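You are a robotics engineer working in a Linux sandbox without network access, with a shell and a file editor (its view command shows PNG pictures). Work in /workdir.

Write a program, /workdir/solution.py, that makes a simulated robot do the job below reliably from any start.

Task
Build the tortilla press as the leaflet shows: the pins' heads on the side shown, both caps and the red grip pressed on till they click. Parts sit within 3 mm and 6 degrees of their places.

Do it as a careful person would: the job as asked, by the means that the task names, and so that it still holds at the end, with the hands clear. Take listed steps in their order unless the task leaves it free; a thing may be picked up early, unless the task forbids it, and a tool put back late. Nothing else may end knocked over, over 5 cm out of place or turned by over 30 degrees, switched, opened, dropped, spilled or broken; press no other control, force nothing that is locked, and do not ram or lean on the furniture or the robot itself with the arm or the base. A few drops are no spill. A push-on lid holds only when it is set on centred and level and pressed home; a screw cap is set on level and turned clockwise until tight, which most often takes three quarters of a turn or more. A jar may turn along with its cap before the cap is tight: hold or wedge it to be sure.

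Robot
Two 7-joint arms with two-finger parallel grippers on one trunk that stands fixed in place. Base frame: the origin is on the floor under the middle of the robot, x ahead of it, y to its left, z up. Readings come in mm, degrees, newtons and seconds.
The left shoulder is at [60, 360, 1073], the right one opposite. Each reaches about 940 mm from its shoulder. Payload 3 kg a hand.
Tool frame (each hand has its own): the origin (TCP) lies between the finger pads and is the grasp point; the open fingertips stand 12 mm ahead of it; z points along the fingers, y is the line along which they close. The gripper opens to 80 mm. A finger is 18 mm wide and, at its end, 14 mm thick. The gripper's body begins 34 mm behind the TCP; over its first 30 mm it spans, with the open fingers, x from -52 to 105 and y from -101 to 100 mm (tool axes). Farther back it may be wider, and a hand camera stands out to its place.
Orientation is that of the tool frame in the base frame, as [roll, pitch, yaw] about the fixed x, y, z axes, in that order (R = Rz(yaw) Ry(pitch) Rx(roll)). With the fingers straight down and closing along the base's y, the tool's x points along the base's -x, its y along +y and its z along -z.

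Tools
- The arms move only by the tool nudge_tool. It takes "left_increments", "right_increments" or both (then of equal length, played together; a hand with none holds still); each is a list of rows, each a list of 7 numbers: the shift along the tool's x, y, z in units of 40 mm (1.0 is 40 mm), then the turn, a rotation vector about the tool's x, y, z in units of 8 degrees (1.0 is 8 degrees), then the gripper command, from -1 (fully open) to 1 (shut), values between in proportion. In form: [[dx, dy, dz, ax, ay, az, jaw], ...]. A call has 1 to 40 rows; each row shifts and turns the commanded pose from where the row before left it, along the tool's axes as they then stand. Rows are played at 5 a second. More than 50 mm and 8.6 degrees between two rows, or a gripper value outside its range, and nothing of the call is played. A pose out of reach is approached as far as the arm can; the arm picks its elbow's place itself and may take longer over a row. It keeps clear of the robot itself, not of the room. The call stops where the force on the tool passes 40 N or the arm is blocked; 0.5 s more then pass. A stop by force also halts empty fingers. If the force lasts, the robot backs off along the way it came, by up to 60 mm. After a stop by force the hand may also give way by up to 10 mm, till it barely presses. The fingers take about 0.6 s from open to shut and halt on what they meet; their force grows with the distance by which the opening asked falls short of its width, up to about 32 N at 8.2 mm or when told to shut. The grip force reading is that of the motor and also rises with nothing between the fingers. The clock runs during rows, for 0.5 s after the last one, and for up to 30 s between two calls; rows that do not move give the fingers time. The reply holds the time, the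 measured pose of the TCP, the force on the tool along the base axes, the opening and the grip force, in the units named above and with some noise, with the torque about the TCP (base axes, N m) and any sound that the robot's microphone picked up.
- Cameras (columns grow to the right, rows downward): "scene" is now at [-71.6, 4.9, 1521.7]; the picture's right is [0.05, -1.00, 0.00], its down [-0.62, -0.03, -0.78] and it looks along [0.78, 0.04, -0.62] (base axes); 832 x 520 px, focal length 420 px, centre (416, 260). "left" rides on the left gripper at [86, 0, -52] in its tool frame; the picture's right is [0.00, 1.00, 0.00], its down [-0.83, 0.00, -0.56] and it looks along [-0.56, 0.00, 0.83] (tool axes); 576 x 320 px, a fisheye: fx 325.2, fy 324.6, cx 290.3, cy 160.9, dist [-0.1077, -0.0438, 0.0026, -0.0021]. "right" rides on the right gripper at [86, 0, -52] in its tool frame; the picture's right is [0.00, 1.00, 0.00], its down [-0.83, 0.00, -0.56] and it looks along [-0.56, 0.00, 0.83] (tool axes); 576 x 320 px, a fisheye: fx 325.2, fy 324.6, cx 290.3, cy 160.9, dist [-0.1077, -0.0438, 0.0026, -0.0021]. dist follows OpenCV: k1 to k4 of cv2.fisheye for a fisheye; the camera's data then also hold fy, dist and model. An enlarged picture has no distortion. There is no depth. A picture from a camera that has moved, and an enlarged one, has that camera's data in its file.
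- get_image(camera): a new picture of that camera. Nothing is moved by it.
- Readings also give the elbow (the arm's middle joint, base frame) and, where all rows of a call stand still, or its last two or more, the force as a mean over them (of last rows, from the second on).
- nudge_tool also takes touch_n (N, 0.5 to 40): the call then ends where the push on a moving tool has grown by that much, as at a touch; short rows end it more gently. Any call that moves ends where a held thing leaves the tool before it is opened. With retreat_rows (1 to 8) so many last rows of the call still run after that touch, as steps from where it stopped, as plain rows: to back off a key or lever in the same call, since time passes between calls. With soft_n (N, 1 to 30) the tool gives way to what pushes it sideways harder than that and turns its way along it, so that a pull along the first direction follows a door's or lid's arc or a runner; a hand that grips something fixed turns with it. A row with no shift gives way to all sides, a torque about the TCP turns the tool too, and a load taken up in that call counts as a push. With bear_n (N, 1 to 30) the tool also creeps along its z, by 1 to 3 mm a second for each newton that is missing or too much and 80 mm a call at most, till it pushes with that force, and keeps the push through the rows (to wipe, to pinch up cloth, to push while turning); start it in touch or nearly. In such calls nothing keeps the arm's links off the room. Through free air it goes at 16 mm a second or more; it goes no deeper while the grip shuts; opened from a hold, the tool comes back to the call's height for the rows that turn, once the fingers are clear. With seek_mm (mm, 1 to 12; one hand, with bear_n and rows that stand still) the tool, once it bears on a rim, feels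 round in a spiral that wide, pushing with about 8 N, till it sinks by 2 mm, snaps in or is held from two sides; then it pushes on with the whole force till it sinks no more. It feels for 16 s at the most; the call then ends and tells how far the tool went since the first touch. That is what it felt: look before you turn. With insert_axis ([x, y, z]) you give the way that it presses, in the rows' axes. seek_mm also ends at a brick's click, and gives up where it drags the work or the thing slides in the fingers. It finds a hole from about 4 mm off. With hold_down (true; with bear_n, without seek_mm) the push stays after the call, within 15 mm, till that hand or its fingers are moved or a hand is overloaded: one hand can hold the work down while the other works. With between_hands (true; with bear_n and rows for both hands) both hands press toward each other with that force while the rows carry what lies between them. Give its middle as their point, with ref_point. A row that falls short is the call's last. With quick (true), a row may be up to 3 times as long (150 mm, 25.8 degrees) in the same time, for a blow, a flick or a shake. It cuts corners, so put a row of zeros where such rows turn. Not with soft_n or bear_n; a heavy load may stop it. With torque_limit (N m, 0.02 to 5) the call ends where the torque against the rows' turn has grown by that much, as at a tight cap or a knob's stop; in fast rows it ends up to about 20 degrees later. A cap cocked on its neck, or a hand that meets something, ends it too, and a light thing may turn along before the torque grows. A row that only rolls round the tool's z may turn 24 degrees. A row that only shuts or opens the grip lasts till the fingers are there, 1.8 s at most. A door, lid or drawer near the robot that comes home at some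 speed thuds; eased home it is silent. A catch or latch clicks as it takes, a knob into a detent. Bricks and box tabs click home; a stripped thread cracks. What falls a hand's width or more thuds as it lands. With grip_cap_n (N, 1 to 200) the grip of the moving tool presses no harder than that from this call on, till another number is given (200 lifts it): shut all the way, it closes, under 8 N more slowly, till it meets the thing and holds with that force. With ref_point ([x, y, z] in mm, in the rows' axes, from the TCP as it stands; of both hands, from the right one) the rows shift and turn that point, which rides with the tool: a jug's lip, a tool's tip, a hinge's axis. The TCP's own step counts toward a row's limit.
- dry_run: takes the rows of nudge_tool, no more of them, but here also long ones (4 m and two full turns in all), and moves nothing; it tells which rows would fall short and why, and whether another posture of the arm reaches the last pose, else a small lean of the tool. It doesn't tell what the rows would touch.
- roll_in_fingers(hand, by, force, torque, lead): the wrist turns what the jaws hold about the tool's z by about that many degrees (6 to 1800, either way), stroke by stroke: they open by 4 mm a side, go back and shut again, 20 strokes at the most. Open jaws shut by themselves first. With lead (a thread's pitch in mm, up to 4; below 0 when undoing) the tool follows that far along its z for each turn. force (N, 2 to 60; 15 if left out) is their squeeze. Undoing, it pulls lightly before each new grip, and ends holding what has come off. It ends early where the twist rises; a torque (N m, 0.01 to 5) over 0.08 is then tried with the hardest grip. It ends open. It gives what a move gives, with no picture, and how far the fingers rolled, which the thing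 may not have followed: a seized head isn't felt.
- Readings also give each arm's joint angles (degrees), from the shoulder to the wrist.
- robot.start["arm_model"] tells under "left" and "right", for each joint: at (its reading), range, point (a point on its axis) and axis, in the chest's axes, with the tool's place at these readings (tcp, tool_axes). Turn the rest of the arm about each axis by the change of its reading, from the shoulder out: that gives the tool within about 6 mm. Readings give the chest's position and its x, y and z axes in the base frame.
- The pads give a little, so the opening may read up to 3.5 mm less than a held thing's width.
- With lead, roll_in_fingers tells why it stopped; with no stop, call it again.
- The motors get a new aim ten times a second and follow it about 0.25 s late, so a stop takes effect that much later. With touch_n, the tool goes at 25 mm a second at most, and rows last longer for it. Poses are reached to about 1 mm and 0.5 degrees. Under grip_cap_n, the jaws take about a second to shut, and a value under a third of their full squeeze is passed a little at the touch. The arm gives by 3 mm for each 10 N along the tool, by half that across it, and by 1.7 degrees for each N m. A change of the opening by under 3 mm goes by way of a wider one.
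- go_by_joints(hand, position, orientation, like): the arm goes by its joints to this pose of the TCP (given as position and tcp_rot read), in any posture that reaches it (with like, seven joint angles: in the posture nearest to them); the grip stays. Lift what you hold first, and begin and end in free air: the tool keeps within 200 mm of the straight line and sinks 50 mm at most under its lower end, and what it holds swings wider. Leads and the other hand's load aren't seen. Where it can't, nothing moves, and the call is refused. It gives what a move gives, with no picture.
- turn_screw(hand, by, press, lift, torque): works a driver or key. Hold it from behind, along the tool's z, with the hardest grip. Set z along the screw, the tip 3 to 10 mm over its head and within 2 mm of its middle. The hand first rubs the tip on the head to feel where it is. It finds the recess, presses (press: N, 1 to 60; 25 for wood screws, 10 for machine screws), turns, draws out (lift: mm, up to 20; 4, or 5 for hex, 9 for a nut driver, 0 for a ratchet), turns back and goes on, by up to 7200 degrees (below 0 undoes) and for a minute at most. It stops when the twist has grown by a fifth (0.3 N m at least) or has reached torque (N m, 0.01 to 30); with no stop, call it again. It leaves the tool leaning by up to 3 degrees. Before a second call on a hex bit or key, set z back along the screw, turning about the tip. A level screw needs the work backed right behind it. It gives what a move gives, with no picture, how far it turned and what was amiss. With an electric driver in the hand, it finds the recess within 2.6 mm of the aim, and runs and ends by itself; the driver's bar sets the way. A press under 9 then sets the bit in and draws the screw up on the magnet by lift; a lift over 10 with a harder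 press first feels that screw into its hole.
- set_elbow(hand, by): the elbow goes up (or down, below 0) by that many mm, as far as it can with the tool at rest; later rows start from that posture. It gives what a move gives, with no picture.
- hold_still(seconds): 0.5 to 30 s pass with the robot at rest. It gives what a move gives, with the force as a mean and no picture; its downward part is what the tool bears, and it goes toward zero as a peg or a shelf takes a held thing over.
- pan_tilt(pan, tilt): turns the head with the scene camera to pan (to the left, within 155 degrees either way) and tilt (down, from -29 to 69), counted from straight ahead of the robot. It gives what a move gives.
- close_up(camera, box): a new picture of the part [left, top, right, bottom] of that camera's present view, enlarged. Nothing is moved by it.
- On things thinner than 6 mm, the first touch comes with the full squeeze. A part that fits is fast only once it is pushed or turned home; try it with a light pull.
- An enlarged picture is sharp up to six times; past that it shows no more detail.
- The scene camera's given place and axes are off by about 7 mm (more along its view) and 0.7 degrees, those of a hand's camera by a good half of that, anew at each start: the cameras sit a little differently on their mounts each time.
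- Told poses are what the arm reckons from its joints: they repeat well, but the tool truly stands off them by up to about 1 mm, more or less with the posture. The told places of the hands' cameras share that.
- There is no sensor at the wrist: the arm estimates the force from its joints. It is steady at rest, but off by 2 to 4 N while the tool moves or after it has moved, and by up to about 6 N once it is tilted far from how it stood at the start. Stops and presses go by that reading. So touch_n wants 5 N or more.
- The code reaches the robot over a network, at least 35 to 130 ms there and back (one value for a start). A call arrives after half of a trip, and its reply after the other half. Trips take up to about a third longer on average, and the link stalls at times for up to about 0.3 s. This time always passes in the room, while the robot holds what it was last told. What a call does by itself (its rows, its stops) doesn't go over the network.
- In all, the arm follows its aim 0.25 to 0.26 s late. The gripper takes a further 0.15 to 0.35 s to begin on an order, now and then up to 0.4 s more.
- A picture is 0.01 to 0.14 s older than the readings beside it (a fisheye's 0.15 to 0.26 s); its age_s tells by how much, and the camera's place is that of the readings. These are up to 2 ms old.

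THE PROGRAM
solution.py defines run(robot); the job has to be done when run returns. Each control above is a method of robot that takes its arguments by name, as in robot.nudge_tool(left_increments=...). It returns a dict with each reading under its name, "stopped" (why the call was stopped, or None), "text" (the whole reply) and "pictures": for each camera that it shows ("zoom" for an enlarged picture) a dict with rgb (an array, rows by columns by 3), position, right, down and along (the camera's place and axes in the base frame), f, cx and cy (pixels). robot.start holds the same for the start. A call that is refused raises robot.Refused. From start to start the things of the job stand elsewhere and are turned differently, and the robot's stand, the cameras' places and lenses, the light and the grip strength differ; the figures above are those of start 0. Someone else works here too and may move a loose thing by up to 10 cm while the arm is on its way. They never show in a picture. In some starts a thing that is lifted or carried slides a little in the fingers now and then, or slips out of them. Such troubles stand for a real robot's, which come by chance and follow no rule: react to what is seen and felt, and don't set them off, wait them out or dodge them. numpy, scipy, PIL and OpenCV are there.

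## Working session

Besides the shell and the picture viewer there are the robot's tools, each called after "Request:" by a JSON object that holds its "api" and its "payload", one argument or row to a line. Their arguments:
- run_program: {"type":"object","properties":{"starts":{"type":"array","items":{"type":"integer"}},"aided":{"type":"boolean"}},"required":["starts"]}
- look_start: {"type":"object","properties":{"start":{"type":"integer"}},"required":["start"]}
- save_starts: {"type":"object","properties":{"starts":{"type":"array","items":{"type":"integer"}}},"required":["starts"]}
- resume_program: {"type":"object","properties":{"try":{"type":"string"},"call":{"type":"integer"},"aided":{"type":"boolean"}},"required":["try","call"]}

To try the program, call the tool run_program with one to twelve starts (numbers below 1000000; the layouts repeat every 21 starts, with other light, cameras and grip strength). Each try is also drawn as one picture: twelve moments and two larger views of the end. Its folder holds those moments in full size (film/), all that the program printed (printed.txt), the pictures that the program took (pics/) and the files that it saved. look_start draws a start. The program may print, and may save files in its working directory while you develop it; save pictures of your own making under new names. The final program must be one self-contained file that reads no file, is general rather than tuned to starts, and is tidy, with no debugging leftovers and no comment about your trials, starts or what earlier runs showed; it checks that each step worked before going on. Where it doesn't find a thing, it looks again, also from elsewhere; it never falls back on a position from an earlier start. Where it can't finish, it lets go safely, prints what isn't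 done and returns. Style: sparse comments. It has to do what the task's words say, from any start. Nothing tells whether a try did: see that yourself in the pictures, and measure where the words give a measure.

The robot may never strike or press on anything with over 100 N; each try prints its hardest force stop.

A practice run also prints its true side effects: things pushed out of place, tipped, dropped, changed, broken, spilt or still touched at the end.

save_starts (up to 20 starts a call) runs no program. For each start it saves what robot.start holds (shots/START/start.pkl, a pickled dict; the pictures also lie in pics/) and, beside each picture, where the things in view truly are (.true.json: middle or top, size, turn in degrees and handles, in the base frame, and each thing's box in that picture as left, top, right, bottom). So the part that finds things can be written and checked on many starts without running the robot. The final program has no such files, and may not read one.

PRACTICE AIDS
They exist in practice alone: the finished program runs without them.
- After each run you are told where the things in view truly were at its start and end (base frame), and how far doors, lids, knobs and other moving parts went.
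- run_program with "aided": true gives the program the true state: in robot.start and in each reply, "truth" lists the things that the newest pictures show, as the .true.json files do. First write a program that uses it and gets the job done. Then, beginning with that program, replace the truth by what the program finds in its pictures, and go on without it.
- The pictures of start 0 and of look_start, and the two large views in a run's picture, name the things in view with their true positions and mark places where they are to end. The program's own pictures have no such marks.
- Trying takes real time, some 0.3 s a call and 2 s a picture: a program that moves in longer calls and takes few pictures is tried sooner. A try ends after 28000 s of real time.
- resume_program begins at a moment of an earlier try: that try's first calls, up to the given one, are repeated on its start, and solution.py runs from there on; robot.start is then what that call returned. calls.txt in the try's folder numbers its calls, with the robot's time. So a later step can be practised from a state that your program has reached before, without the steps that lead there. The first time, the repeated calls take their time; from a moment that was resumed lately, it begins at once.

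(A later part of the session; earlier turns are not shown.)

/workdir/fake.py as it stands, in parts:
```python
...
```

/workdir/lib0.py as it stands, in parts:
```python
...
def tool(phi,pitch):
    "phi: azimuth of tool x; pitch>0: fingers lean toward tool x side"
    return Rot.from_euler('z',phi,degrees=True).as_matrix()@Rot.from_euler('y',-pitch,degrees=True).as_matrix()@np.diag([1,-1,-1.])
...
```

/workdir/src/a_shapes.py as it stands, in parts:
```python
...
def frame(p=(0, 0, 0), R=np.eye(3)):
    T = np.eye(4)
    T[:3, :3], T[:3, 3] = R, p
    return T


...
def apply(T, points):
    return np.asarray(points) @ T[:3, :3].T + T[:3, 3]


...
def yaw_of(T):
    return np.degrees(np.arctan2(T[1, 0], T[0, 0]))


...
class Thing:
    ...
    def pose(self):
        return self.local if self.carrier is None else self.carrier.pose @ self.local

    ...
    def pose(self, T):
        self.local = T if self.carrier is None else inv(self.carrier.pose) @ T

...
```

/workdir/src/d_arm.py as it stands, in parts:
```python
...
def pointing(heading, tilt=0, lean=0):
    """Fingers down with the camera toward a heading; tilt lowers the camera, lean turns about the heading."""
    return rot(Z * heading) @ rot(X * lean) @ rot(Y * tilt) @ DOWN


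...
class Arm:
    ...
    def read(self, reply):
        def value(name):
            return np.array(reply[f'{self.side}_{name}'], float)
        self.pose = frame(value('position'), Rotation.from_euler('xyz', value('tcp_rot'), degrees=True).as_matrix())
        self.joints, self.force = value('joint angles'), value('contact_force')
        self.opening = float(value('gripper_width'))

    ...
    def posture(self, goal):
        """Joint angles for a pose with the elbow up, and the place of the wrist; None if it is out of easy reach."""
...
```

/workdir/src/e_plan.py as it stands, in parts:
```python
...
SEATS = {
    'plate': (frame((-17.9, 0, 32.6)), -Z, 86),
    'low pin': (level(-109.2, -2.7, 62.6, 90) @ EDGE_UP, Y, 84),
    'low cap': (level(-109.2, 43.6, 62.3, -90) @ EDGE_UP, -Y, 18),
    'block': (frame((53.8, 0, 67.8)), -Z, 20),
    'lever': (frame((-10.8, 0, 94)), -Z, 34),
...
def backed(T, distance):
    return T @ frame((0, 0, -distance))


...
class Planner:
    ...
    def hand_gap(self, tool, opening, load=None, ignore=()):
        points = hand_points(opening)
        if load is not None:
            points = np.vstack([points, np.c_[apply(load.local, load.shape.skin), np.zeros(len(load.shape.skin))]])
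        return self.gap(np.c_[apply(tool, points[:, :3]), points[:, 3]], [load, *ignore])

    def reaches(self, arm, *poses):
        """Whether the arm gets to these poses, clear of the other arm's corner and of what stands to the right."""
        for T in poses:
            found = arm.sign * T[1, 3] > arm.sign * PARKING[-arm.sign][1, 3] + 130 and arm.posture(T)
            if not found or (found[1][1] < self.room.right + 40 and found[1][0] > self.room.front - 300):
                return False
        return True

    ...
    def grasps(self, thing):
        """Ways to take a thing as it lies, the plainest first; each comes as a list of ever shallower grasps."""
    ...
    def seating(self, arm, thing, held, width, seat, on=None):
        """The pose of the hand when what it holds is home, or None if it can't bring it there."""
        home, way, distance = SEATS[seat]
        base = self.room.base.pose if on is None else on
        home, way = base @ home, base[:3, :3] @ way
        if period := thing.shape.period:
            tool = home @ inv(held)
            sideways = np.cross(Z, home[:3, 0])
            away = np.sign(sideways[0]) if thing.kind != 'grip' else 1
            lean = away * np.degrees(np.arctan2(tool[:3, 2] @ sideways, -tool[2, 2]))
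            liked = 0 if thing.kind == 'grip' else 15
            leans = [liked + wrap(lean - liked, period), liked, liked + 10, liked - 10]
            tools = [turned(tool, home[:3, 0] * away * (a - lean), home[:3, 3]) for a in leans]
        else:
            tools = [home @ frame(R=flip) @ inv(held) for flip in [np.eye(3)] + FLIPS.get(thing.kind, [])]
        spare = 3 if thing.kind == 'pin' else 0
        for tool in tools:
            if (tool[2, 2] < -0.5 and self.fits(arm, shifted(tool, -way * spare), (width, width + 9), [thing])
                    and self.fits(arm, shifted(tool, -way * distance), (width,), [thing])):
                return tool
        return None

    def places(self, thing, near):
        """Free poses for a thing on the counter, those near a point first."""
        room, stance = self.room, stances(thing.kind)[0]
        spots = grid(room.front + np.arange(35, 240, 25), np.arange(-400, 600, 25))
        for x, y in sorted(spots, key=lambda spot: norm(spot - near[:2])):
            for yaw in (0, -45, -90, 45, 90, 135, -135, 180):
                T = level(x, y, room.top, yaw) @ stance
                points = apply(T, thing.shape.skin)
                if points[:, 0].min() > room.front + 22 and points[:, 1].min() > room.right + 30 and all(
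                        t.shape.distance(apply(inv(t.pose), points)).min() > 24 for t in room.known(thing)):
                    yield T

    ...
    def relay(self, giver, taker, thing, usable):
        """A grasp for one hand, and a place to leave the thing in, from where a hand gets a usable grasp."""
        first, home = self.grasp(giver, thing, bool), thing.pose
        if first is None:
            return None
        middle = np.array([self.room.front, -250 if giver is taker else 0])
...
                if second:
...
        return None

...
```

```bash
        for place in itertools.islice(self.places(thing, middle), 150):
            if self.setting_down(giver, thing, first.held, first.width, place) is not None:
                thing.pose = place
                second = self.grasp(taker, thing, usable)
                thing.pose = home
                if second:
                    return place
        return None

    def within_reach(self, arm, T):
        inward = unit((arm.hubs[0] - T[:3, 3]) * [1, 1, 0])
        return next((U for U in (shifted(T, inward * d) for d in range(0, 160, 20)) if arm.posture(U)), T)

    def way(self, arm, goal, stride):
        """A straight path to a pose that is near, else one up, across and down, as low as is safe."""
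        start, opening = arm.pose, max(arm.opening, arm.asked)

        def gaps(path):
            return (self.hand_gap(T, opening, arm.load) for T in thinned(np.array(path), 24))

        ends = min(gaps([start, goal]))
        if np.all(np.array(apart(start, goal)) < (130, 20)):
            if all(g > min(ends - 1, 8) for g in gaps(arm.leg(start, goal, 6))):
                return arm.leg(start, goal, min(stride, 12))
        for height, detour in itertools.product((60, 90, 125, 160, 200, 250), (0, 90)):
            high = [self.within_reach(arm, shifted(T, Z * max(0, self.room.top + height - T[2, 3]) - X * detour))
                    for T in (start, goal)]
            across = arm.leg(*high, stride)
            least = min(14, min(gaps(high)) - 1) if height > 160 else 14
            if all(g > least for g in gaps(across)):
                up, down = (arm.leg(a, b, min(stride, 16)) if apart(a, b)[0] > 1 else []
                            for a, b in ((start, high[0]), (high[1], goal)))
                if all(g > min(ends, 0) - 1 for g in gaps([start] + up + down)):
                    return up + across + down
        raise Setback(f'there is no free way for the {arm.side} hand')

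    def slide_gap(self, path):
        """The least room that the base keeps from loose things on its way along these poses."""
        room, least = self.room, np.inf
        slab = room.base.shape.solids[0]
        rim = thinned(slab.edges[:, 0], 16)
        for thing in room.known(room.base):
            for T in path:
                if thing.carrier is None and norm(T[:3, 3] - apply(thing.pose, thing.shape.centre)) < thing.shape.radius + 190:
                    least = min(least, slab.distance(apply(inv(T) @ thing.pose, thing.shape.skin)).min(),
                                thing.shape.distance(apply(inv(thing.pose) @ T, rim)).min())
        return least

    def slides(self, yaw, wanted_y):
        """Free ways to slide the base to the front of the counter at a yaw, the best first."""
        room, start = self.room, self.room.base.pose
        (x, y), now = start[:2, 3], yaw_of(start)
        margin = min(9, self.slide_gap([start]) - 2)

        def line(*stops):
            return [level(*(a[:2] + (b[:2] - a[:2]) * s), start[2, 3], a[2] + (b[2] - a[2]) * s)
                    for a, b in zip(np.array(stops), np.array(stops)[1:])
                    for s in np.linspace(0, 1, int(max(norm(b[:2] - a[:2]) / 9, abs(b[2] - a[2]) / 3.5)) + 2)[1:]]

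        short = wrap(yaw - now)
        for end_y in sorted(wanted_y + spread(130, 10), key=lambda v: abs(v - wanted_y - 1)):
            end = room.front + 132, end_y
            if self.slide_gap([level(*end, start[2, 3], yaw)]) < 12:
                continue
            if abs(short) < 25:
                routes = [[(*end, now + short)], [(end[0], y, now + short), (*end, now + short)],
                          [(x, end_y, now + short), (*end, now + short)]]
            else:
                routes = [[(room.front + dx, end_y + dy, now), (room.front + dx, end_y + dy, now + by), (*end, now + by)]
                          for dy in (0, 20, 40, -20, 70) for dx in (115, 95) for by in (short, short - 360 * np.sign(short))]
            for route in routes:
                path = line((x, y, now), *route)
                if self.slide_gap(path[::2]) > margin:
                    yield path

    def drag(self, arms, path):
        """The hand and the hold on a pair of posts that take the base farthest along a path, with the hand's poses."""
        base, best = self.room.base, (None, None, [])
        riders = [base] + [t for t in self.room.things if t.carrier is base]
        arms = sorted(arms, key=lambda a: norm(a.hubs[0] - path[len(path) // 2][:3, 3]))
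        pairs = sorted([(-109.2, 0, 64), (105.2, 0, 70)], key=lambda p: apply(base.pose, p)[0])
        for tilt, point, heading, arm in itertools.product((0, 18), pairs, (180, 0), arms):
            hold = frame(point, pointing(heading, tilt))
            if self.fits(arm, base.pose @ hold, [80]) and self.fits(arm, backed(base.pose @ hold, 75), [80]):
                count, roll = 0, arm.posture(base.pose @ hold)[0][6]
                for index in [*range(2, len(path) - 1, 3), len(path) - 1]:
                    tool = path[index] @ hold
                    if not self.fits(arm, tool, [80], riders) or not self.reaches(arm, backed(tool, 50)):
                        break
                    roll, before = arm.posture(tool)[0][6], roll
                    if abs(roll - before) > 90:
                        break
                    count = index + 1
                if count > len(best[2]):
                    best = arm, hold, path[:count]
                if count == len(path):
                    break
        return best
E
python3 - <<'E'
p='/workdir/src/d_arm.py'; s=open(p).read()
s=s.replace('''class Arm:
''','''PARKING = {1: frame((400, 480, 1270), pointing(180)), -1: frame((400, -300, 1270), pointing(180))}


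class Arm:
''')
s=s.replace("self.asked, self.load = 80, None","self.asked, self.load, self.width = 80, None, None")
open(p,'w').write(s)
E
cat > src/f_job.py <<'E'


# ---------------------------------------------------------------- looking at parts and moving them about

class Worker:
    def __init__(self, robot):
        self.body, self.room = Body(robot), Room()
        self.plan, self.base = Planner(self.room), self.room.base
        self.left, self.right = self.body.arms

    def travel(self, arm, goal):
        self.body.follow(arm, self.plan.way(arm, goal, 22 if arm.load else 36))
        self.check_load(arm)

    def check_load(self, arm):
        if arm.load and arm.opening < 0.7 * arm.width - 2:
            thing, arm.load = arm.load, None
            thing.attach(None)
            raise Setback(f'the {thing.kind} is not in the hand')

    def park(self, arm):
        goal = PARKING[arm.sign]
        if apart(arm.pose, goal)[0] > 20:
            self.travel(arm, goal)
        joints = arm.posture(goal)[0]
        if abs(joints - arm.joints).max() > 35 and not arm.load:
            self.body.call('go_by_joints', hand=arm.side, position=goal[:3, 3].tolist(), like=joints.tolist(),
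                           orientation=Rotation.from_matrix(goal[:3, :3]).as_euler('xyz', degrees=True).tolist())

    def first_look(self):
        body, room = self.body, self.room
        for arm in body.arms:
            arm.asked = 80
        body.play({arm: arm.leg(arm.pose, PARKING[arm.sign], 36) for arm in body.arms}, 1)
        body.call('pan_tilt', pan=7, tilt=36)
        for arm in body.arms:
            body.calibrate(arm)
        shot = body.panorama(750)
        room.find_counter(shot)
        for thing in (room.leaflet, self.base):
            room.find(shot, thing, 10)
            if thing.local is None:
                raise Setback(f'the {thing.kind} is not in view')
        seen = self.base.pose
        self.base.pose = level(*seen[:2, 3], room.top, yaw_of(seen))
        self.locate_base(self.left if seen[1, 3] > 0 else self.right, 25, 3)
        room.top = self.base.pose[2, 3]
        body.scene_error = room.register(shot, seen)
        shot.pose, room.leaflet.local = shot.pose @ body.scene_error, None
        room.find_counter(shot)
        room.survey(shot)

    def overview(self):
        for arm in self.body.arms:
            self.park(arm)
        self.room.survey(self.body.panorama(self.room.front + 230))

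    def inspect(self, arm, thing, reach, slack=0.7):
        """Finds a loose thing near where it was, with the camera of a hand."""
        T = thing.pose
        shot = self.body.shoot(arm, apply(T, thing.shape.corners + np.sign(thing.shape.corners) * reach))
        guesses = [T, turned(T, Z * 180)] if thing.kind in ('cap', 'grip') and reach > 8 else [T]
        T, merit = max((self.room.match(shot, thing, g, reach, reach, slack) for g in guesses), key=lambda m: m[1])
        if merit < 0.5:
            raise Setback(f'the {thing.kind} is not where it was')
        thing.pose = T
        return shot

    def locate_base(self, arm, reach=12, slack=0.7):
        self.park(self.body.other(arm))
        goal = self.plan.viewpoint(arm, apply(self.base.pose, Z * 45), 260)
        if goal is None:
            raise Setback('the base is out of reach')
        self.travel(arm, goal)
        return self.inspect(arm, self.base, reach, slack)

    def refit(self, shot, thing, sigmas, reach=2.5):
        """Adjusts the pose of a thing of the press in a picture that may show only a part of it."""
        T, support = fit([shot], thing.shape, thing.pose, sigmas, reach, self.base.pose[:3, :3],
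                         cover=self.room.cover(thing))
        if support > 0.5:
            thing.pose = T
        return support > 0.5

    def pick(self, arm, thing, usable):
        body = self.body

        def choose():
            if grasp := self.plan.grasp(arm, thing, usable):
                return grasp
            raise Setback(f'there is no way to take the {thing.kind}')

        self.park(body.other(arm))
        arm.asked = 80
        grasp = choose()
        for distance, reach in ((grasp.back, 14), (grasp.back * 0.4, 5)):
            self.travel(arm, backed(grasp.tool, distance))
            self.inspect(arm, thing, reach)
            grasp = choose()
        body.set_jaws(arm, grasp.opening)
        self.travel(arm, backed(grasp.tool, 28))
        body.trim(arm, backed(grasp.tool, 28))
        if body.feel(arm, grasp.tool, 8, 3):
            raise Setback(f'the fingers met something on their way to the {thing.kind}')
        body.trim(arm, grasp.tool, 0.7)
        body.shut(arm)
        if not grasp.width - 6 < arm.opening < grasp.width + 2.5:
            raise Setback(f'the fingers did not close on the {thing.kind}')
        thing.attach(arm)
        thing.local = shifted(thing.local, -Y * apply(thing.local, apply(inv(grasp.held), np.zeros(3)))[1])
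        arm.load, arm.width = thing, grasp.width
        body.go(arm, shifted(arm.pose, Z * 22), 6)
        self.check_load(arm)

    def let_go(self, arm, carrier=None, back=60):
        if thing := arm.load:
            thing.attach(carrier)
        arm.load = None
        self.body.set_jaws(arm, min(80, arm.opening + 12))
        self.body.go(arm, self.plan.within_reach(arm, backed(arm.pose, back)), 10)

    def put_down(self, arm, places):
        thing = arm.load
        self.look_in_hand(arm, [self.body.shoot(arm, apply(thing.pose, thing.shape.corners))])
        for place in places:
            tool = self.plan.setting_down(arm, thing, thing.local, arm.width, place)
            if tool is not None:
                self.travel(arm, shifted(tool, Z * 14))
                self.body.feel(arm, shifted(tool, -Z * 1.5), 6, 1.2)
                self.let_go(arm, back=40)
                thing.pose = place
                return
        raise Setback(f'there is no place to put the {thing.kind} down')

    def look_in_hand(self, arm, shots):
        """Finds how the part lies between the fingers."""
        thing = arm.load
        T, support = fit(shots, thing.shape, thing.pose, (2, 0.4, 1.5, 1.5, 1, 0.4), 2, arm.pose[:3, :3],
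                         pivot=arm.pose[:3, 3], cover=self.room.cover(thing))
        if support < 0.45:
            raise Setback(f'the {thing.kind} is not seen in the hand')
        thing.pose = T

    def slide_base(self, yaw, wanted_y):
        """Drags the base by a pair of its posts to the front of the counter."""
        body, base = self.body, self.base
        for _ in range(5):
            paths = list(itertools.islice(self.plan.slides(yaw, wanted_y), 3))
            if paths and np.all(np.array(apart(paths[0][-1], base.pose)) < (14, 6)):
                return
            drags = [(self.plan.drag(body.arms, path), len(path)) for path in paths]
            if not any(path for (_, _, path), _ in drags):
                raise Setback('there is no way to slide the base')
            (arm, hold, path), _ = max(drags, key=lambda d: len(d[0][2]) / d[1])
            self.park(body.other(arm))
            arm.asked = 80
            self.travel(arm, backed(base.pose @ hold, 75))
            self.inspect(arm, base, 10)
            body.trim(arm, backed(base.pose @ hold, 50), 1)
            if body.feel(arm, base.pose @ hold, 8):
                raise Setback('the fingers met something on their way to the base')
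            body.shut(arm)
            if not 60 < arm.opening < 70:
                raise Setback('the fingers did not close on the base')
            stopped = body.play({arm: [T @ hold for T in path]}, 2)
            T = arm.pose @ inv(hold)
            base.pose = level(*T[:2, 3], base.pose[2, 3], yaw_of(T))
            self.let_go(arm)
            if stopped:
                raise Setback('the base met something')
            self.locate_base(arm, 25)


# ---------------------------------------------------------------- the job

class Builder(Worker):
    def __init__(self, robot):
        super().__init__(robot)
        self.fitted = {}

    def fetch(self, arms, seat):
        """Gets a part for a seat into one of these hands; one that is out of their reach is brought nearer first."""
        kind = seat.split()[-1]
        parts = [t for t in self.room.known(*self.fitted.values()) if t.kind == kind]
        if not parts:
            raise Setback(f'no {kind} is in view')

        def usable(arm, thing):
            return lambda g: self.plan.seating(arm, thing, g.held, g.width, seat) is not None

        for arm, thing in itertools.product(arms, parts):
            if self.plan.grasp(arm, thing, usable(arm, thing)):
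                self.pick(arm, thing, usable(arm, thing))
                return arm
        for arm, giver, thing in itertools.product(arms, (self.right, self.left), parts):
            if (place := self.plan.relay(giver, arm, thing, usable(arm, thing))) is not None:
                self.pick(giver, thing, lambda g: self.plan.setting_down(giver, thing, g.held, g.width, place) is not None)
                self.put_down(giver, [place])
                self.pick(arm, thing, usable(arm, thing))
                return arm
        raise Setback(f'there is no way to bring the {kind} to its place')

    def footing(self, seat):
        """The pose of the base as the part that this seat is on has it."""
        under = {'block': 'plate', 'grip': 'lever'}.get(seat)
        if under is None:
            return self.base.pose
        T = self.fitted[under].pose
        flips = [np.eye(3)] + FLIPS.get(under, [])
        return max((T @ frame(R=flip) @ inv(SEATS[under][0]) for flip in flips), key=lambda T: T[2, 2])

    def sight(self, arm, seat):
        """Measures the held part against the press, from the hand and from the head."""
        thing, base = arm.load, self.base
        home = base.pose @ SEATS[seat][0]
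        around = np.vstack([apply(thing.pose, thing.shape.corners), home[:3, 3] + grid(*[[-35, 35]] * 3)])
        near = self.body.shoot(arm, around)
        if thing.kind != 'plate':
            self.refit(near, base, (1.5, 1.5, 0.6, 0.1, 0.1, 0.3))
        if under := {'block': 'plate', 'grip': 'lever'}.get(seat):
            self.refit(near, self.fitted[under], (0.7, 1.5, 0.3, 0.1, 0.1, 0.8))
        far = self.body.shoot_scene(np.vstack([around, apply(base.pose, base.shape.corners)]))
        T, support = fit([far], base.shape, base.pose, (3, 3, 0.3, 0.1, 0.1, 0.2), 3, far.pose[:3, :3],
                         cover=self.room.cover(base))
        if support < 0.45 or apart(T, base.pose)[0] > 6:
            raise Setback('the base is not where it was')
        far.pose = base.pose @ inv(T) @ far.pose
        self.look_in_hand(arm, [near, far])

    def line_up(self, arm, seat):
        """Brings the held part in line with its seat; gives the hand's pose at home and the way in."""
        thing, (_, way, distance) = arm.load, SEATS[seat]
        for look in range(5):
            tool = self.plan.seating(arm, thing, thing.local, arm.width, seat, self.footing(seat))
            if tool is None:
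                raise Setback(f'the {thing.kind} is held badly')
            inward = self.footing(seat)[:3, :3] @ way
            staged = shifted(tool, -inward * (distance + (0 if look else 8)))
            error = (staged - arm.pose)[:3, 3]
            settled = look and norm(np.cross(error, inward)) < 1.5 and apart(staged, arm.pose)[1] < 1
            if look == 0:
                self.travel(arm, staged)
            self.body.trim(arm, staged)
            if settled or look == 4:
                return tool, inward
            self.sight(arm, seat)

    def insert(self, arm, seat):
        """Slides the held part home; where it catches, it is drawn back and tried a little to the side."""
        for offset in ((0, 0), (0, 0), (1.3, 0), (-1.3, 0), (0, 1.3), (0, -1.3)):
            tool, inward = self.line_up(arm, seat)
            start = arm.pose
            tool = shifted(tool, offset[0] * tool[:3, 1] + offset[1] * np.cross(inward, tool[:3, 1]))
            spare = -2.5 if arm.load.kind == 'pin' else 1.5
            self.body.trim(arm, shifted(tool, -inward * SEATS[seat][2]))
            self.body.feel(arm, shifted(tool, inward * spare), 8, 1.5)
            if (tool - arm.pose)[:3, 3] @ inward < (7 if arm.load.kind == 'pin' else 2.5):
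                return
            self.body.go(arm, start, 5)
        raise Setback(f'the {seat} does not go in')

    def press(self, arm, helper, tool, inward):
        """Pushes the held part on against the other hand, till it clicks."""
        body = self.body
        clicks, idle, post = body.clicks, arm.force, helper.pose
        body.feel(arm, shifted(tool, -inward * 5), 6, 1)
        for _ in range(40):
            short, push = (tool - arm.pose)[:3, 3] @ inward, (idle - arm.force) @ inward
            if body.clicks > clicks or short < -4 or push > 34:
                break
            yielded = np.clip((helper.pose - post)[:3, 3] @ inward, 0, 1)
            if body.play({arm: [shifted(arm.pose, inward * 0.7)], helper: [shifted(helper.pose, -inward * yielded)]}):
                break
        eased = max(0, (idle - arm.force) @ inward) * 0.15
        body.play({arm: [shifted(arm.pose, -inward * eased)], helper: [shifted(helper.pose, inward * eased)]})
        return body.clicks > clicks

    def steady(self, arm, hold, opening):
        """Brings a hand to a pose on the press, after a look from just before it."""
        arm.asked = 80
        self.travel(arm, backed(self.base.pose @ hold, 60))
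        self.refit(self.body.shoot(arm, apply(self.base.pose @ hold, grid(*[[-70, 70]] * 3))), self.base,
                   (2, 2, 0.6, 0.1, 0.1, 0.5))
        self.body.set_jaws(arm, opening)
        self.body.trim(arm, backed(self.base.pose @ hold, 25))
        if self.body.feel(arm, self.base.pose @ hold, 8, 2):
            raise Setback('the fingers met something on their way to the press')

    def check(self, arm, thing, seat):
        """Looks whether a part that has been let go is in its seat."""
        shot = self.body.shoot(arm, apply(thing.pose, thing.shape.corners * 1.2 + np.sign(thing.shape.corners) * 25))
        pose = thing.pose
        self.refit(shot, self.base, (1.5, 1.5, 0.6, 0.1, 0.1, 0.3))
        thing.pose = pose
        seen = self.refit(shot, thing, (2, 3, 1, 1, 1, 1), 3)
        error = self.error(thing, seat)
        if not seen or error[0] > (8 if thing.kind == 'pin' else 3) or error[1] > 5:
            thing.attach(None)
            raise Setback(f'the {seat} is not in its place')
        self.fitted[seat] = thing

    def error(self, thing, seat):
        """How far a part's middle is from its place, and how far it is turned."""
        home, T = SEATS[seat][0], thing.local
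        distance = norm(apply(T, thing.shape.centre) - apply(home, thing.shape.centre))
        if thing.shape.period:
            return distance, norm(swing(T[:3, 0], home[:3, 0]))
        return distance, min(apart(T @ frame(R=flip), home)[1] for flip in [np.eye(3)] + FLIPS.get(thing.kind, []))

    def bring_base_round(self):
        """The low posts are to face the robot, with room for the hand beside the lever."""
        lever = self.room.lever
        beside = lever.pose[1, 3] + 178 if lever.local is not None and lever.carrier is None else 0
        self.slide_base(0, np.clip(beside, 0, 170))

    def fit_plate(self):
        plate, now = self.room.plate, yaw_of(self.base.pose)
        if plate.local is not None and not self.plan.grasp(
                self.left, plate, lambda g: self.plan.seating(self.left, plate, g.held, g.width, 'plate') is not None):
            self.slide_base(now - wrap(now, 180), self.base.pose[1, 3])
        self.fit_loose([self.left, self.right], 'plate')

    def fit_loose(self, arms, seat):
        if seat == 'plate':
            self.locate_base(arms[0])
        arm = self.fetch(arms, seat)
        thing = arm.load
        self.insert(arm, seat)
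        self.let_go(arm, self.base, 130 if thing.shape.radius > 100 else 70)
        self.check(arm, thing, seat)

    def fit_cap(self, seat):
        left, right, body = self.left, self.right, self.body
        cap, pin = self.fetch([left], seat).load, self.fitted[seat.replace('cap', 'pin')]
        self.travel(left, shifted(self.plan.seating(left, cap, cap.local, left.width, seat), self.base.pose[:3, 1] * 50))
        head = apply(SEATS[seat.replace('cap', 'pin')][0], X * -48.5)
        holds = [frame(head - R @ (-8, 0, 11), R) for R in (pointing(-90, 30, lean) for lean in (15, 25, 5))]
        hold = next((h for h in holds if self.plan.fits(right, self.base.pose @ shifted(h, -Y * 14), [0])), None)
        if hold is None:
            raise Setback('the head of the pin is out of reach')
        self.steady(right, shifted(hold, -Y * 12), 0)
        body.feel(right, self.base.pose @ hold, 6, 0.7)
        pin.local = shifted(pin.local, Y * (SEATS[seat.replace('cap', 'pin')][0] - pin.local)[1, 3])
        clicked = self.press(left, right, *self.line_up(left, seat))
        if not clicked:
            body.go(left, shifted(left.pose, self.base.pose[:3, 1] * 20), 3)
            raise Setback('the cap did not click')
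        body.go(right, backed(shifted(right.pose, -self.base.pose[:3, 1] * 8), 40), 6)
        self.let_go(left, self.base, 70)
        self.park(right)
        self.check(left, cap, seat)

    def fit_grip(self):
        left, right, body = self.left, self.right, self.body
        grip = self.fetch([right], 'grip').load
        self.travel(right, shifted(self.plan.seating(right, grip, grip.local, right.width, 'grip'), -self.base.pose[:3, 0] * 60))
        holds = [frame((x, 0, 98), pointing(0, tilt)) for x, tilt in ((45, 10), (35, 0), (25, -10))]
        hold = next((h for h in holds if self.plan.fits(left, self.base.pose @ h, [50])), None)
        if hold is None:
            raise Setback('the lever is out of reach')
        self.steady(left, hold, 50)
        body.shut(left)
        clicked = self.press(right, left, *self.line_up(right, 'grip'))
        if not clicked:
            body.go(right, shifted(right.pose, -self.base.pose[:3, 0] * 35), 3)
            raise Setback('the grip did not click')
        self.let_go(right, self.base, 70)
        self.let_go(left)
        self.park(left)
        self.check(right, grip, 'grip')

    def step(self, seat):
        if seat == 'plate':
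            return self.fit_plate()
        if seat == 'low pin':
            self.bring_base_round()
        if seat == 'grip':
            return self.fit_grip()
        if seat.endswith('cap'):
            return self.fit_cap(seat)
        self.fit_loose({'block': [self.left, self.right], 'lever': [self.right, self.left]}.get(seat, [self.right]), seat)

    def build(self):
        self.first_look()
        for seat in SEATS:
            self.step(seat)
        for arm in self.body.arms:
            self.park(arm)


def run(robot):
    Builder(robot).build()
E
python3 - <<'E'
p='/workdir/src/d_arm.py'; s=open(p).read()
s=s.replace('''    def zoom(self, camera, box):''','''    def shut(self, arm):
        """Closes the fingers gently, then squeezes."""
        arm.asked = 0.0
        self.play({arm: []}, 1, grip_cap_n=12)
        self.play({arm: []}, 3, grip_cap_n=200)

    def zoom(self, camera, box):''')
open(p,'w').write(s)
E
cat > fake.py <<'E'
import sys,pickle,time,traceback,json,glob
import t2
src=''.join(open(f).read() for f in sorted(glob.glob('/workdir/src/[a-h]_*.py')))
exec(compile(src,'sol','exec'))
class Fake:
    class Refused(Exception): pass
    def __init__(s,n):
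        s.start=pickle.load(open(f'shots/{n}/start.pkl','rb')); s.r={k:v for k,v in s.start.items() if k not in('pictures',)}; s.rows=0; s.calls=0; s.log=[]
        s.T={h:frame(s.r[h+'_position'],Rotation.from_euler('xyz',s.r[h+'_tcp_rot'],degrees=True).as_matrix()) for h in('left','right')}; s.stop={'left':0,'right':0}
    def nudge_tool(s,**k):
        s.calls+=1
        for h in('left','right'):
            for r in k.get(h+'_increments',[]):
                assert norm(r[:3])*40<=50 and norm(r[3:6])*8<=8.6,r
                s.T[h]=s.T[h]@frame(np.array(r[:3])*40,rot(np.array(r[3:6])*8)); s.rows+=1
                s.r[h+'_gripper_width']=max(40*(1-r[6]),s.stop[h])
                if r[6]<1: s.stop[h]=0
            s.r[h+'_position']=s.T[h][:3,3]; s.r[h+'_tcp_rot']=Rotation.from_matrix(s.T[h][:3,:3]).as_euler('xyz',degrees=True)
            a=getattr(s.job,h); p=a.posture(s.T[h])
            if p: s.r[h+'_joint angles']=p[0]
        s.r['text']=''; return s.r
    def go_by_joints(s,**k): return s.r
def make(n,verbose=False):
    L,tr=t2.load(n); f=Fake(n); J=Builder(f); f.job=J; R=J.room
    try: R.front,R.right,lp,rp=pickle.load(open(f'cache/{n}.pkl','rb'))
    except Exception:
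        sh=t2.pano(L); Q=t2.Room(); Q.find_counter(sh); Q.find(sh,Q.leaflet,10); Q.find(sh,Q.base,10); seen=Q.base.pose; Q.base.pose=tr['base'][0]; sh.pose=sh.pose@Q.register(sh,seen); Q.leaflet.local=None; Q.find_counter(sh); Q.survey(sh)
        R.front,R.right,lp,rp=Q.front,Q.right,Q.leaflet.pose,Q.rest.pose; pickle.dump((R.front,R.right,lp,rp),open(f'cache/{n}.pkl','wb'))
    tr['leaflet']=[lp]; a,b=tr['pin']; tr['rest']=[frame((a[:3,3]+b[:3,3])/2-Z*14.7,a[:3,:3])]
    for t in R.things: t.local=tr[t.kind].pop()
    ev=f.log
    def first(): J.body.play({arm: arm.leg(arm.pose, PARKING[arm.sign], 36) for arm in J.body.arms}, 1)
    J.first_look=first; J.inspect=lambda *a,**k:None; J.sight=lambda *a:None; J.refit=lambda *a,**k:True; J.look_in_hand=lambda *a:None; J.body.shoot=lambda *a:None
    g0=J.plan.grasp
    def grasp(arm,thing,usable):
        g=g0(arm,thing,usable)
        if g: J.last=g,thing
        return g
    J.plan.grasp=grasp
    d0=J.plan.drag
    def drag(*a):
        J.last=None; return d0(*a)
    J.plan.drag=drag
    sh0=J.body.shut
    def desc(T):
        z=T[:3,2]; x=T[:3,0]; y=T[:3,1]
        return 'h%.0f t%.0f l%.0f'%(np.degrees(np.arctan2(y[0],-y[1]))+0,np.degrees(np.arcsin(-x[2]/max(np.hypot(x[2],z[2]),1e-9))),np.degrees(np.arcsin(y[2])))
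    def shut(arm):
        if J.last and norm(J.last[0].tool[:3,3]-arm.pose[:3,3])<3:
            f.stop[arm.side]=J.last[0].width; ev.append(f'{arm.side[0]}:{J.last[1].kind}{J.last[0].width}@{arm.pose[0,3]-R.front:.0f},{arm.pose[1,3]:.0f},{arm.pose[2,3]-915:.0f} {desc(arm.pose)}')
        else: f.stop[arm.side]=66; ev.append(f'{arm.side[0]}:hold {desc(arm.pose)}')
        sh0(arm)
    J.body.shut=shut
    def press(arm,helper,tool,inward): J.body.go(arm,tool); return True
    J.press=press
    lg=J.let_go
    def let_go(arm,*a,**k):
        ev.append('->'+desc(arm.pose) if arm.load else '-> base %.0f,%.0f,%.0f'%(R.base.pose[0,3]-R.front,R.base.pose[1,3],yaw_of(R.base.pose))); lg(arm,*a,**k)
    J.let_go=let_go
    return J,f
if __name__=='__main__':
    import os; os.makedirs('cache',exist_ok=True)
    v='-v' in sys.argv
    for n in map(int,[a for a in sys.argv[1:] if a!='-v'] or range(20)):
        J,f=make(n); t0=time.time(); res='ok'
        try: J.build()
        except Setback as e: res=f'FAIL {e} at {traceback.extract_tb(e.__traceback__)[-2].name}'
        print(n,res,list(J.fitted)[-1:],'rows',f.rows,'calls',f.calls,'cpu %.0f'%(time.time()-t0),'front',J.room.front,flush=True)
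        if v or res!='ok': print('   ',' | '.join(f.log))
E
python3 fake.py -v 0 1 4
```

```text
0 FAIL there is no way to slide the base at bring_base_round ['plate'] rows 231 calls 17 cpu 0 front 502.0
    l:plate32@132,227,34 h178 t0 l-0 | ->h-2 t-0 l-0
1 FAIL there is no way to bring the pin to its place at fit_loose ['lever'] rows 1193 calls 104 cpu 7 front 498.0
    l:plate32@153,206,34 h-101 t12 l-0 | ->h-176 t12 l-0 | r:hold h-176 t0 l-0 | -> base 132,-0,0 | r:pin22@324,-423,18 h-87 t12 l0 | ->h-90 t12 l-30 | r:cap22@156,-419,14 h117 t12 l0 | ->h-90 t12 l-0 | l:cap22@35,-128,15 h90 t-18 l0 | ->h-90 t-18 l-15 | l:block56@161,390,17 h161 t0 l-0 | ->h0 t0 l-0 | r:lever32@232,-205,13 h-179 t-0 l-0 | ->h-180 t-0 l-0
4 FAIL the block is not in its place at fit_loose ['low cap'] rows 916 calls 88 cpu 2 front 548.0
    l:plate32@147,295,34 h98 t12 l0 | ->h177 t12 l0 | l:hold h177 t0 l-0 | -> base 132,102,0 | r:pin22@275,-236,18 h-79 t12 l-0 | ->h-90 t12 l-30 | r:cap22@80,-293,14 h-124 t12 l0 | ->h-90 t12 l0 | l:cap22@35,-22,14 h90 t-12 l-0 | ->h90 t-12 l30 | l:block56@82,529,17 h106 t-0 l0 | ->h0 t-0 l0
```

```bash
cd /workdir; python3 - <<'E'
p='src/e_plan.py'; s=open(p).read()
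s=s.replace("(105.2, 0, 70)","(105.2, 0, 82)")
s=s.replace("""        spare = 3 if thing.kind == 'pin' else 0
""","""        if thing.kind == 'cap' and (tools[0][:3, 0] @ way > 0 or tools[0][:3, 2] @ way < -0.03):
            return None
        spare = 3 if thing.kind == 'pin' else 0
""")
s=s.replace("np.arange(35, 240, 25)","np.arange(45, 240, 25)").replace("middle = np.array([self.room.front, -250","middle = np.array([self.room.front + 70, -250")
open(p,'w').write(s)
p='fake.py'; s=open(p).read()
s=s.replace("    J.let_go=let_go\n","""    J.let_go=let_go
    ck=J.check
    def check(arm,thing,seat):
        thing.local=frame(SEATS[seat][0][:3,3],thing.local[:3,:3]); ck(arm,thing,seat)
    J.check=check
""")
open(p,'w').write(s)
E
python3 fake.py
```

```text
0 ok ['grip'] rows 1960 calls 180 cpu 4 front 502.0
1 FAIL there is no way to bring the pin to its place at fit_loose ['lever'] rows 1172 calls 103 cpu 8 front 498.0
    l:plate32@153,206,34 h-101 t12 l-0 | ->h-176 t12 l-0 | r:hold h-176 t0 l-0 | -> base 132,-0,0 | r:pin22@324,-423,18 h-87 t12 l0 | ->h-90 t12 l-30 | r:cap22@156,-419,14 h117 t12 l0 | ->h-135 t12 l0 | l:cap22@43,-127,14 h-135 t12 l-0 | ->h90 t12 l30 | l:block56@161,390,17 h161 t-0 l-0 | ->h-0 t0 l-0 | r:lever32@232,-205,13 h-179 t-0 l0 | ->h180 t-0 l0
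2 FAIL there is no way to bring the pin to its place at fit_loose ['lever'] rows 1090 calls 91 cpu 6 front 502.0
    l:plate32@172,328,34 h86 t-0 l0 | ->h-7 t0 l0 | l:hold h173 t-0 l-0 | -> base 132,107,0 | r:pin22@331,-197,18 h-97 t12 l-0 | ->h-90 t12 l-30 | l:cap22@33,-160,14 h84 t12 l0 | ->h90 t12 l30 | l:block56@42,447,17 h2 t-0 l0 | ->h-0 t-0 l0 | r:lever32@220,-71,22 h-180 t-0 l-0 | ->h-180 t-0 l-0
3 FAIL there is no way to bring the pin to its place at fit_loose ['lever'] rows 1091 calls 93 cpu 7 front 504.0
    l:plate32@117,358,34 h-104 t6 l-0 | ->h-178 t6 l-0 | l:hold h-178 t-0 l-0 | -> base 132,116,0 | r:pin22@346,-292,18 h114 t12 l0 | ->h90 t12 l30 | l:cap22@105,-127,14 h94 t12 l0 | ->h90 t12 l30 | l:block56@130,540,17 h-2 t0 l-0 | ->h0 t0 l-0 | r:lever32@217,-61,22 h171 t-0 l0 | ->h180 t-0 l0
4 ok ['grip'] rows 1894 calls 179 cpu 4 front 548.0
5 ok ['grip'] rows 1760 calls 166 cpu 3 front 500.0
6 ok ['grip'] rows 2100 calls 182 cpu 5 front 496.0
7 ok ['grip'] rows 1895 calls 177 cpu 4 front 502.0
8 ok ['grip'] rows 1867 calls 177 cpu 4 front 550.0
9 FAIL there is no way to slide the base at bring_base_round ['plate'] rows 252 calls 17 cpu 4 front 508.0
    l:plate32@126,262,34 h-2 t-12 l0 | ->h5 t-12 l0
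10 ok ['grip'] rows 1852 calls 177 cpu 4 front 504.0
11 FAIL there is no way to bring the pin to its place at fit_loose ['plate'] rows 408 calls 28 cpu 8 front 506.0
    l:plate32@153,400,34 h-104 t-0 l-0 | ->h-10 t-0 l0 | l:hold h170 t-0 l0 | -> base 132,118,-0
12 FAIL there is no way to bring the pin to its place at fit_loose ['lever'] rows 1170 calls 102 cpu 6 front 500.0
    l:plate32@149,447,34 h82 t-0 l0 | ->h173 t-0 l0 | l:hold h173 t0 l0 | -> base 132,162,0 | r:pin22@348,-155,18 h-100 t12 l-0 | ->h-90 t12 l-30 | r:cap22@180,-282,13 h-110 t0 l0 | ->h-90 t0 l0 | l:cap22@70,3,13 h90 t0 l-0 | ->h90 t0 l30 | l:block56@114,660,17 h-132 t0 l-0 | ->h0 t0 l0 | r:lever32@235,-15,13 h172 t0 l-0 | ->h-180 t0 l-0
13 ok ['grip'] rows 1939 calls 185 cpu 4 front 602.0
14 FAIL there is no way to bring the grip to its place at fit_grip ['high cap'] rows 1610 calls 140 cpu 4 front 508.0
    l:plate32@96,264,34 h-81 t-12 l0 | ->h-2 t-12 l0 | l:hold h178 t0 l0 | -> base 132,43,-0 | r:pin22@255,-351,18 h-128 t12 l-0 | ->h-90 t12 l-30 | l:cap22@128,-162,14 h104 t6 l-0 | ->h90 t6 l30 | l:block56@161,453,17 h22 t0 l0 | ->h-0 t-0 l0 | r:lever32@284,-135,13 h179 t-0 l0 | ->h180 t-0 l0 | r:pin22@211,-317,18 h-128 t12 l-0 | ->h-90 t12 l-30 | r:cap22@121,-337,14 h127 t12 l0 | ->h-135 t12 l-0 | l:cap22@143,-127,14 h-135 t12 l-0 | ->h90 t12 l30
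15 ok ['grip'] rows 1845 calls 177 cpu 5 front 502.0
16 ok ['grip'] rows 1895 calls 177 cpu 5 front 508.0
17 FAIL there is no free way for the right hand at travel ['plate'] rows 325 calls 26 cpu 3 front 496.0
    l:plate32@121,399,34 h101 t0 l0 | ->h178 t-0 l0 | l:hold h178 t-0 l0 | -> base 132,152,0
18 ok ['grip'] rows 2003 calls 180 cpu 4 front 502.0
19 FAIL there is no way to bring the pin to its place at fit_loose ['lever'] rows 1116 calls 103 cpu 7 front 502.0
    l:plate32@141,284,34 h91 t0 l0 | ->h-177 t0 l0 | l:hold h-177 t0 l0 | -> base 132,61,-0 | r:pin22@334,-340,18 h-82 t12 l-0 | ->h-90 t12 l-30 | r:cap22@118,-278,14 h-102 t12 l0 | ->h-135 t12 l0 | l:cap22@47,-73,13 h45 t-0 l0 | ->h90 t-0 l30 | l:block56@139,530,17 h4 t-0 l0 | ->h-0 t-0 l-0 | r:lever32@207,-117,22 h175 t-0 l0 | ->h180 t-0 l0
```

```bash
cd /workdir; cat > dbg.py <<'E'
from fake import *
for n in (1,2,3,11,12,19):
    J,f=make(n); P=J.plan; R=J.room; arm=J.right
    pin=R.things[-1] if R.things[-1].pose[0,3]>R.things[-2].pose[0,3] else R.things[-2]
    print(n,np.round(pin.pose[:3,3]),round(yaw_of(pin.pose)),R.right,R.front)
    c=0
    for d in P.grasps(pin):
        g=d[0]
        if g.width<10 and P.reaches(arm,g.tool,backed(g.tool,g.back)):
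            gaps=[round(P.hand_gap(q.tool,q.opening),1) for q in d]
            if max(gaps)>-3: print('  ',np.round(inv(g.held)[:3,3]),np.round(g.tool[:3,2],2),np.round(g.tool[:3,0],2),gaps); c+=1
            if c>5: break
E
python3 dbg.py
```

```text
1 [ 876. -379.  930.] 93 -556.0 498.0
   [4. 0. 2.] [ 0.13  0.21 -0.97] [ 0.08 -0.98 -0.21] [np.float64(-2.9), np.float64(-2.9), np.float64(-1.5), np.float64(0.0)]
   [36.  0.  2.] [ 0.13  0.21 -0.97] [ 0.08 -0.98 -0.21] [np.float64(0.1), np.float64(1.5), np.float64(1.6), np.float64(2.0)]
   [4. 0. 2.] [ 0.13  0.11 -0.98] [ 0.07 -0.99 -0.1 ] [np.float64(-2.9), np.float64(-2.5), np.float64(-1.0), np.float64(0.4)]
   [4. 0. 2.] [ 0.12  0.32 -0.94] [ 0.09 -0.95 -0.31] [np.float64(-2.9), np.float64(-2.8), np.float64(-1.7), np.float64(-0.3)]
   [4. 0. 2.] [ 0.15 -0.2  -0.97] [-0.02  0.98 -0.21] [np.float64(-2.9), np.float64(-2.9), np.float64(-1.5), np.float64(-0.0)]
   [36.  0.  2.] [ 0.13  0.11 -0.98] [ 0.07 -0.99 -0.1 ] [np.float64(0.5), np.float64(1.6), np.float64(1.9), np.float64(2.0)]
2 [ 893. -162.  930.] 83 -406.0 502.0
   [4. 1. 2.] [ 0.28  0.18 -0.94] [-0.07 -0.98 -0.2 ] [np.float64(-2.9), np.float64(-2.9), np.float64(-2.9), np.float64(-2.5)]
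   [4. 1. 2.] [ 0.27  0.07 -0.96] [-0.09 -0.99 -0.1 ] [np.float64(-2.9), np.float64(-2.9), np.float64(-2.8), np.float64(-2.0)]
   [4. 1. 2.] [ 0.28  0.28 -0.92] [-0.04 -0.95 -0.3 ] [np.float64(-2.9), np.float64(-2.9), np.float64(-2.9), np.float64(-2.7)]
   [36.  1.  2.] [ 0.28  0.28 -0.92] [-0.04 -0.95 -0.3 ] [np.float64(-2.6), np.float64(-1.1), np.float64(0.3), np.float64(1.2)]
   [4. 1. 2.] [ 0.39  0.16 -0.91] [-0.04 -0.98 -0.19] [np.float64(-4.4), np.float64(-3.0), np.float64(-2.9), np.float64(-2.9)]
   [4. 1. 2.] [ 0.28  0.39 -0.88] [-0.   -0.91 -0.41] [np.float64(-2.9), np.float64(-2.8), np.float64(-2.7), np.float64(-2.9)]
3 [ 884. -231.  930.] 114 -408.0 504.0
   [4. 0. 2.] [ 0.21 -0.13 -0.97] [-0.37  0.91 -0.21] [np.float64(-2.9), np.float64(-2.9), np.float64(-1.5), np.float64(0.0)]
   [4. 1. 2.] [ 0.15  0.29 -0.94] [ 0.45 -0.87 -0.2 ] [np.float64(-2.9), np.float64(-2.9), np.float64(-2.9), np.float64(-2.5)]
   [36.  0.  2.] [ 0.21 -0.13 -0.97] [-0.37  0.91 -0.21] [np.float64(0.1), np.float64(0.3), np.float64(0.3), np.float64(0.3)]
   [36.  1.  2.] [ 0.15  0.29 -0.94] [ 0.45 -0.87 -0.2 ] [np.float64(-2.3), np.float64(-0.9), np.float64(0.6), np.float64(1.7)]
   [4. 0. 2.] [ 0.17 -0.04 -0.98] [-0.39  0.91 -0.1 ] [np.float64(-2.9), np.float64(-2.5), np.float64(-1.0), np.float64(0.4)]
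   [4. 0. 2.] [ 0.25 -0.23 -0.94] [-0.35  0.89 -0.31] [np.float64(-2.9), np.float64(-2.8), np.float64(-1.7), np.float64(-0.6)]
11 [ 885. -128.  930.] 116 -404.0 506.0
   [4. 1. 2.] [ 0.32 -0.08 -0.94] [-0.38  0.9  -0.2 ] [np.float64(-2.9), np.float64(-2.9), np.float64(-2.9), np.float64(-2.5)]
   [36.  1.  2.] [ 0.19  0.21 -0.96] [ 0.46 -0.88 -0.1 ] [np.float64(-1.9), np.float64(-0.4), np.float64(1.0), np.float64(2.4)]
   [4. 1. 2.] [ 0.24  0.35 -0.91] [ 0.5  -0.85 -0.19] [np.float64(-4.4), np.float64(-3.0), np.float64(-2.9), np.float64(-2.9)]
   [36.  1.  2.] [ 0.32 -0.08 -0.94] [-0.38  0.9  -0.2 ] [np.float64(-2.3), np.float64(-0.9), np.float64(0.2), np.float64(0.4)]
   [36.  1.  2.] [ 0.24  0.35 -0.91] [ 0.5  -0.85 -0.19] [np.float64(-4.4), np.float64(-3.0), np.float64(-1.6), np.float64(-0.3)]
   [4. 1. 2.] [ 0.28  0.02 -0.96] [-0.41  0.91 -0.1 ] [np.float64(-2.9), np.float64(-2.9), np.float64(-2.8), np.float64(-2.0)]
12 [ 910. -123.  930.] 80 -356.0 500.0
   [4. 1. 2.] [ 0.4   0.14 -0.91] [-0.09 -0.98 -0.19] [np.float64(-4.4), np.float64(-3.0), np.float64(-2.9), np.float64(-2.9)]
   [4. 1. 2.] [ 0.4   0.24 -0.88] [-0.05 -0.96 -0.29] [np.float64(-4.7), np.float64(-3.3), np.float64(-2.9), np.float64(-2.9)]
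   [4. 1. 2.] [ 0.41  0.36 -0.84] [-0.   -0.92 -0.39] [np.float64(-4.8), np.float64(-3.9), np.float64(-2.9), np.float64(-2.9)]
   [4. 1. 2.] [ 0.4   0.24 -0.88] [0.05 0.96 0.29] [np.float64(-4.7), np.float64(-3.3), np.float64(-2.9), np.float64(-2.9)]
19 [ 885. -290.  930.] 98 -452.0 502.0
   [36.  0.  2.] [ 0.11  0.22 -0.97] [ 0.16 -0.96 -0.21] [np.float64(0.1), np.float64(1.5), np.float64(2.2), np.float64(2.6)]
   [4. 0. 2.] [ 0.12  0.12 -0.98] [ 0.15 -0.98 -0.1 ] [np.float64(-2.9), np.float64(-2.5), np.float64(-1.0), np.float64(0.4)]
   [4. 0. 2.] [ 0.16 -0.19 -0.97] [-0.11  0.97 -0.21] [np.float64(-2.9), np.float64(-2.9), np.float64(-1.5), np.float64(0.0)]
   [36.  0.  2.] [ 0.12  0.12 -0.98] [ 0.15 -0.98 -0.1 ] [np.float64(0.5), np.float64(2.0), np.float64(2.4), np.float64(2.6)]
   [36.  0.  2.] [ 0.09  0.32 -0.94] [ 0.17 -0.94 -0.31] [np.float64(-0.2), np.float64(1.3), np.float64(2.2), np.float64(2.2)]
   [4. 1. 2.] [ 0.22  0.24 -0.94] [ 0.19 -0.96 -0.2 ] [np.float64(-2.9), np.float64(-2.9), np.float64(-2.9), np.float64(-2.5)]
```

```bash
cd /workdir; cat > dbg.py <<'E'
from fake import *
for n in (1,2,3,11,12,17,19):
    J,f=make(n); P=J.plan; R=J.room; arm=J.right
    pins=sorted(R.things[-2:],key=lambda t:t.pose[0,3])
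    for k,pin in enumerate(pins):
      if k: pins[0].local=None
      T=pin.pose; out=[]
      for x,w in ((-42.5,22),(4.2,8),(37,8)):
        best=[]
        for side,tilt,lean in itertools.product((1,-1),(0,6,12,18,24,30,-6,-12,-18,-24,-30),(0,4,8,12,16,20,24,28)):
            heading=yaw_of(T)+(180 if side>0 else 0); l=-lean*np.sign(np.sin(np.radians(heading)))*-1
            Rr=pointing(heading,tilt,l); up=-pointing(heading,0,l)[:,2]
            assert lean==0 or Rr[0,2]>pointing(heading,tilt,0)[0,2]
            tool=frame(apply(T,(x,0,0))+6*up,Rr)
            p=arm.posture(tool)
            if not p or not P.reaches(arm,backed(tool,30)): continue
            for rise in (2,3.5,5,6.5,8):
                tool=frame(apply(T,(x,0,0))+rise*up,Rr)
                g=P.hand_gap(tool,w+8)
                if g>0: best.append((rise+lean/4+abs(tilt)/10,side,tilt,lean,rise,round(g,1),round(p[0][3]))); break
        out.append((x,len(best),[b[1:] for b in sorted(best)[:2]]))
      print(n,k,np.round(T[:2,3]),round(yaw_of(T)),str(out).replace('np.float64',''))
E
python3 dbg.py
```

```text
Traceback (most recent call last):
  File "/workdir/dbg.py", line 13, in <module>
    assert lean==0 or Rr[0,2]>pointing(heading,tilt,0)[0,2]
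           ^^^^^^^^^^^^^^^^^^^^^^^^^^^^^^^^^^^^^^^^^^^^^^^^
AssertionError
```

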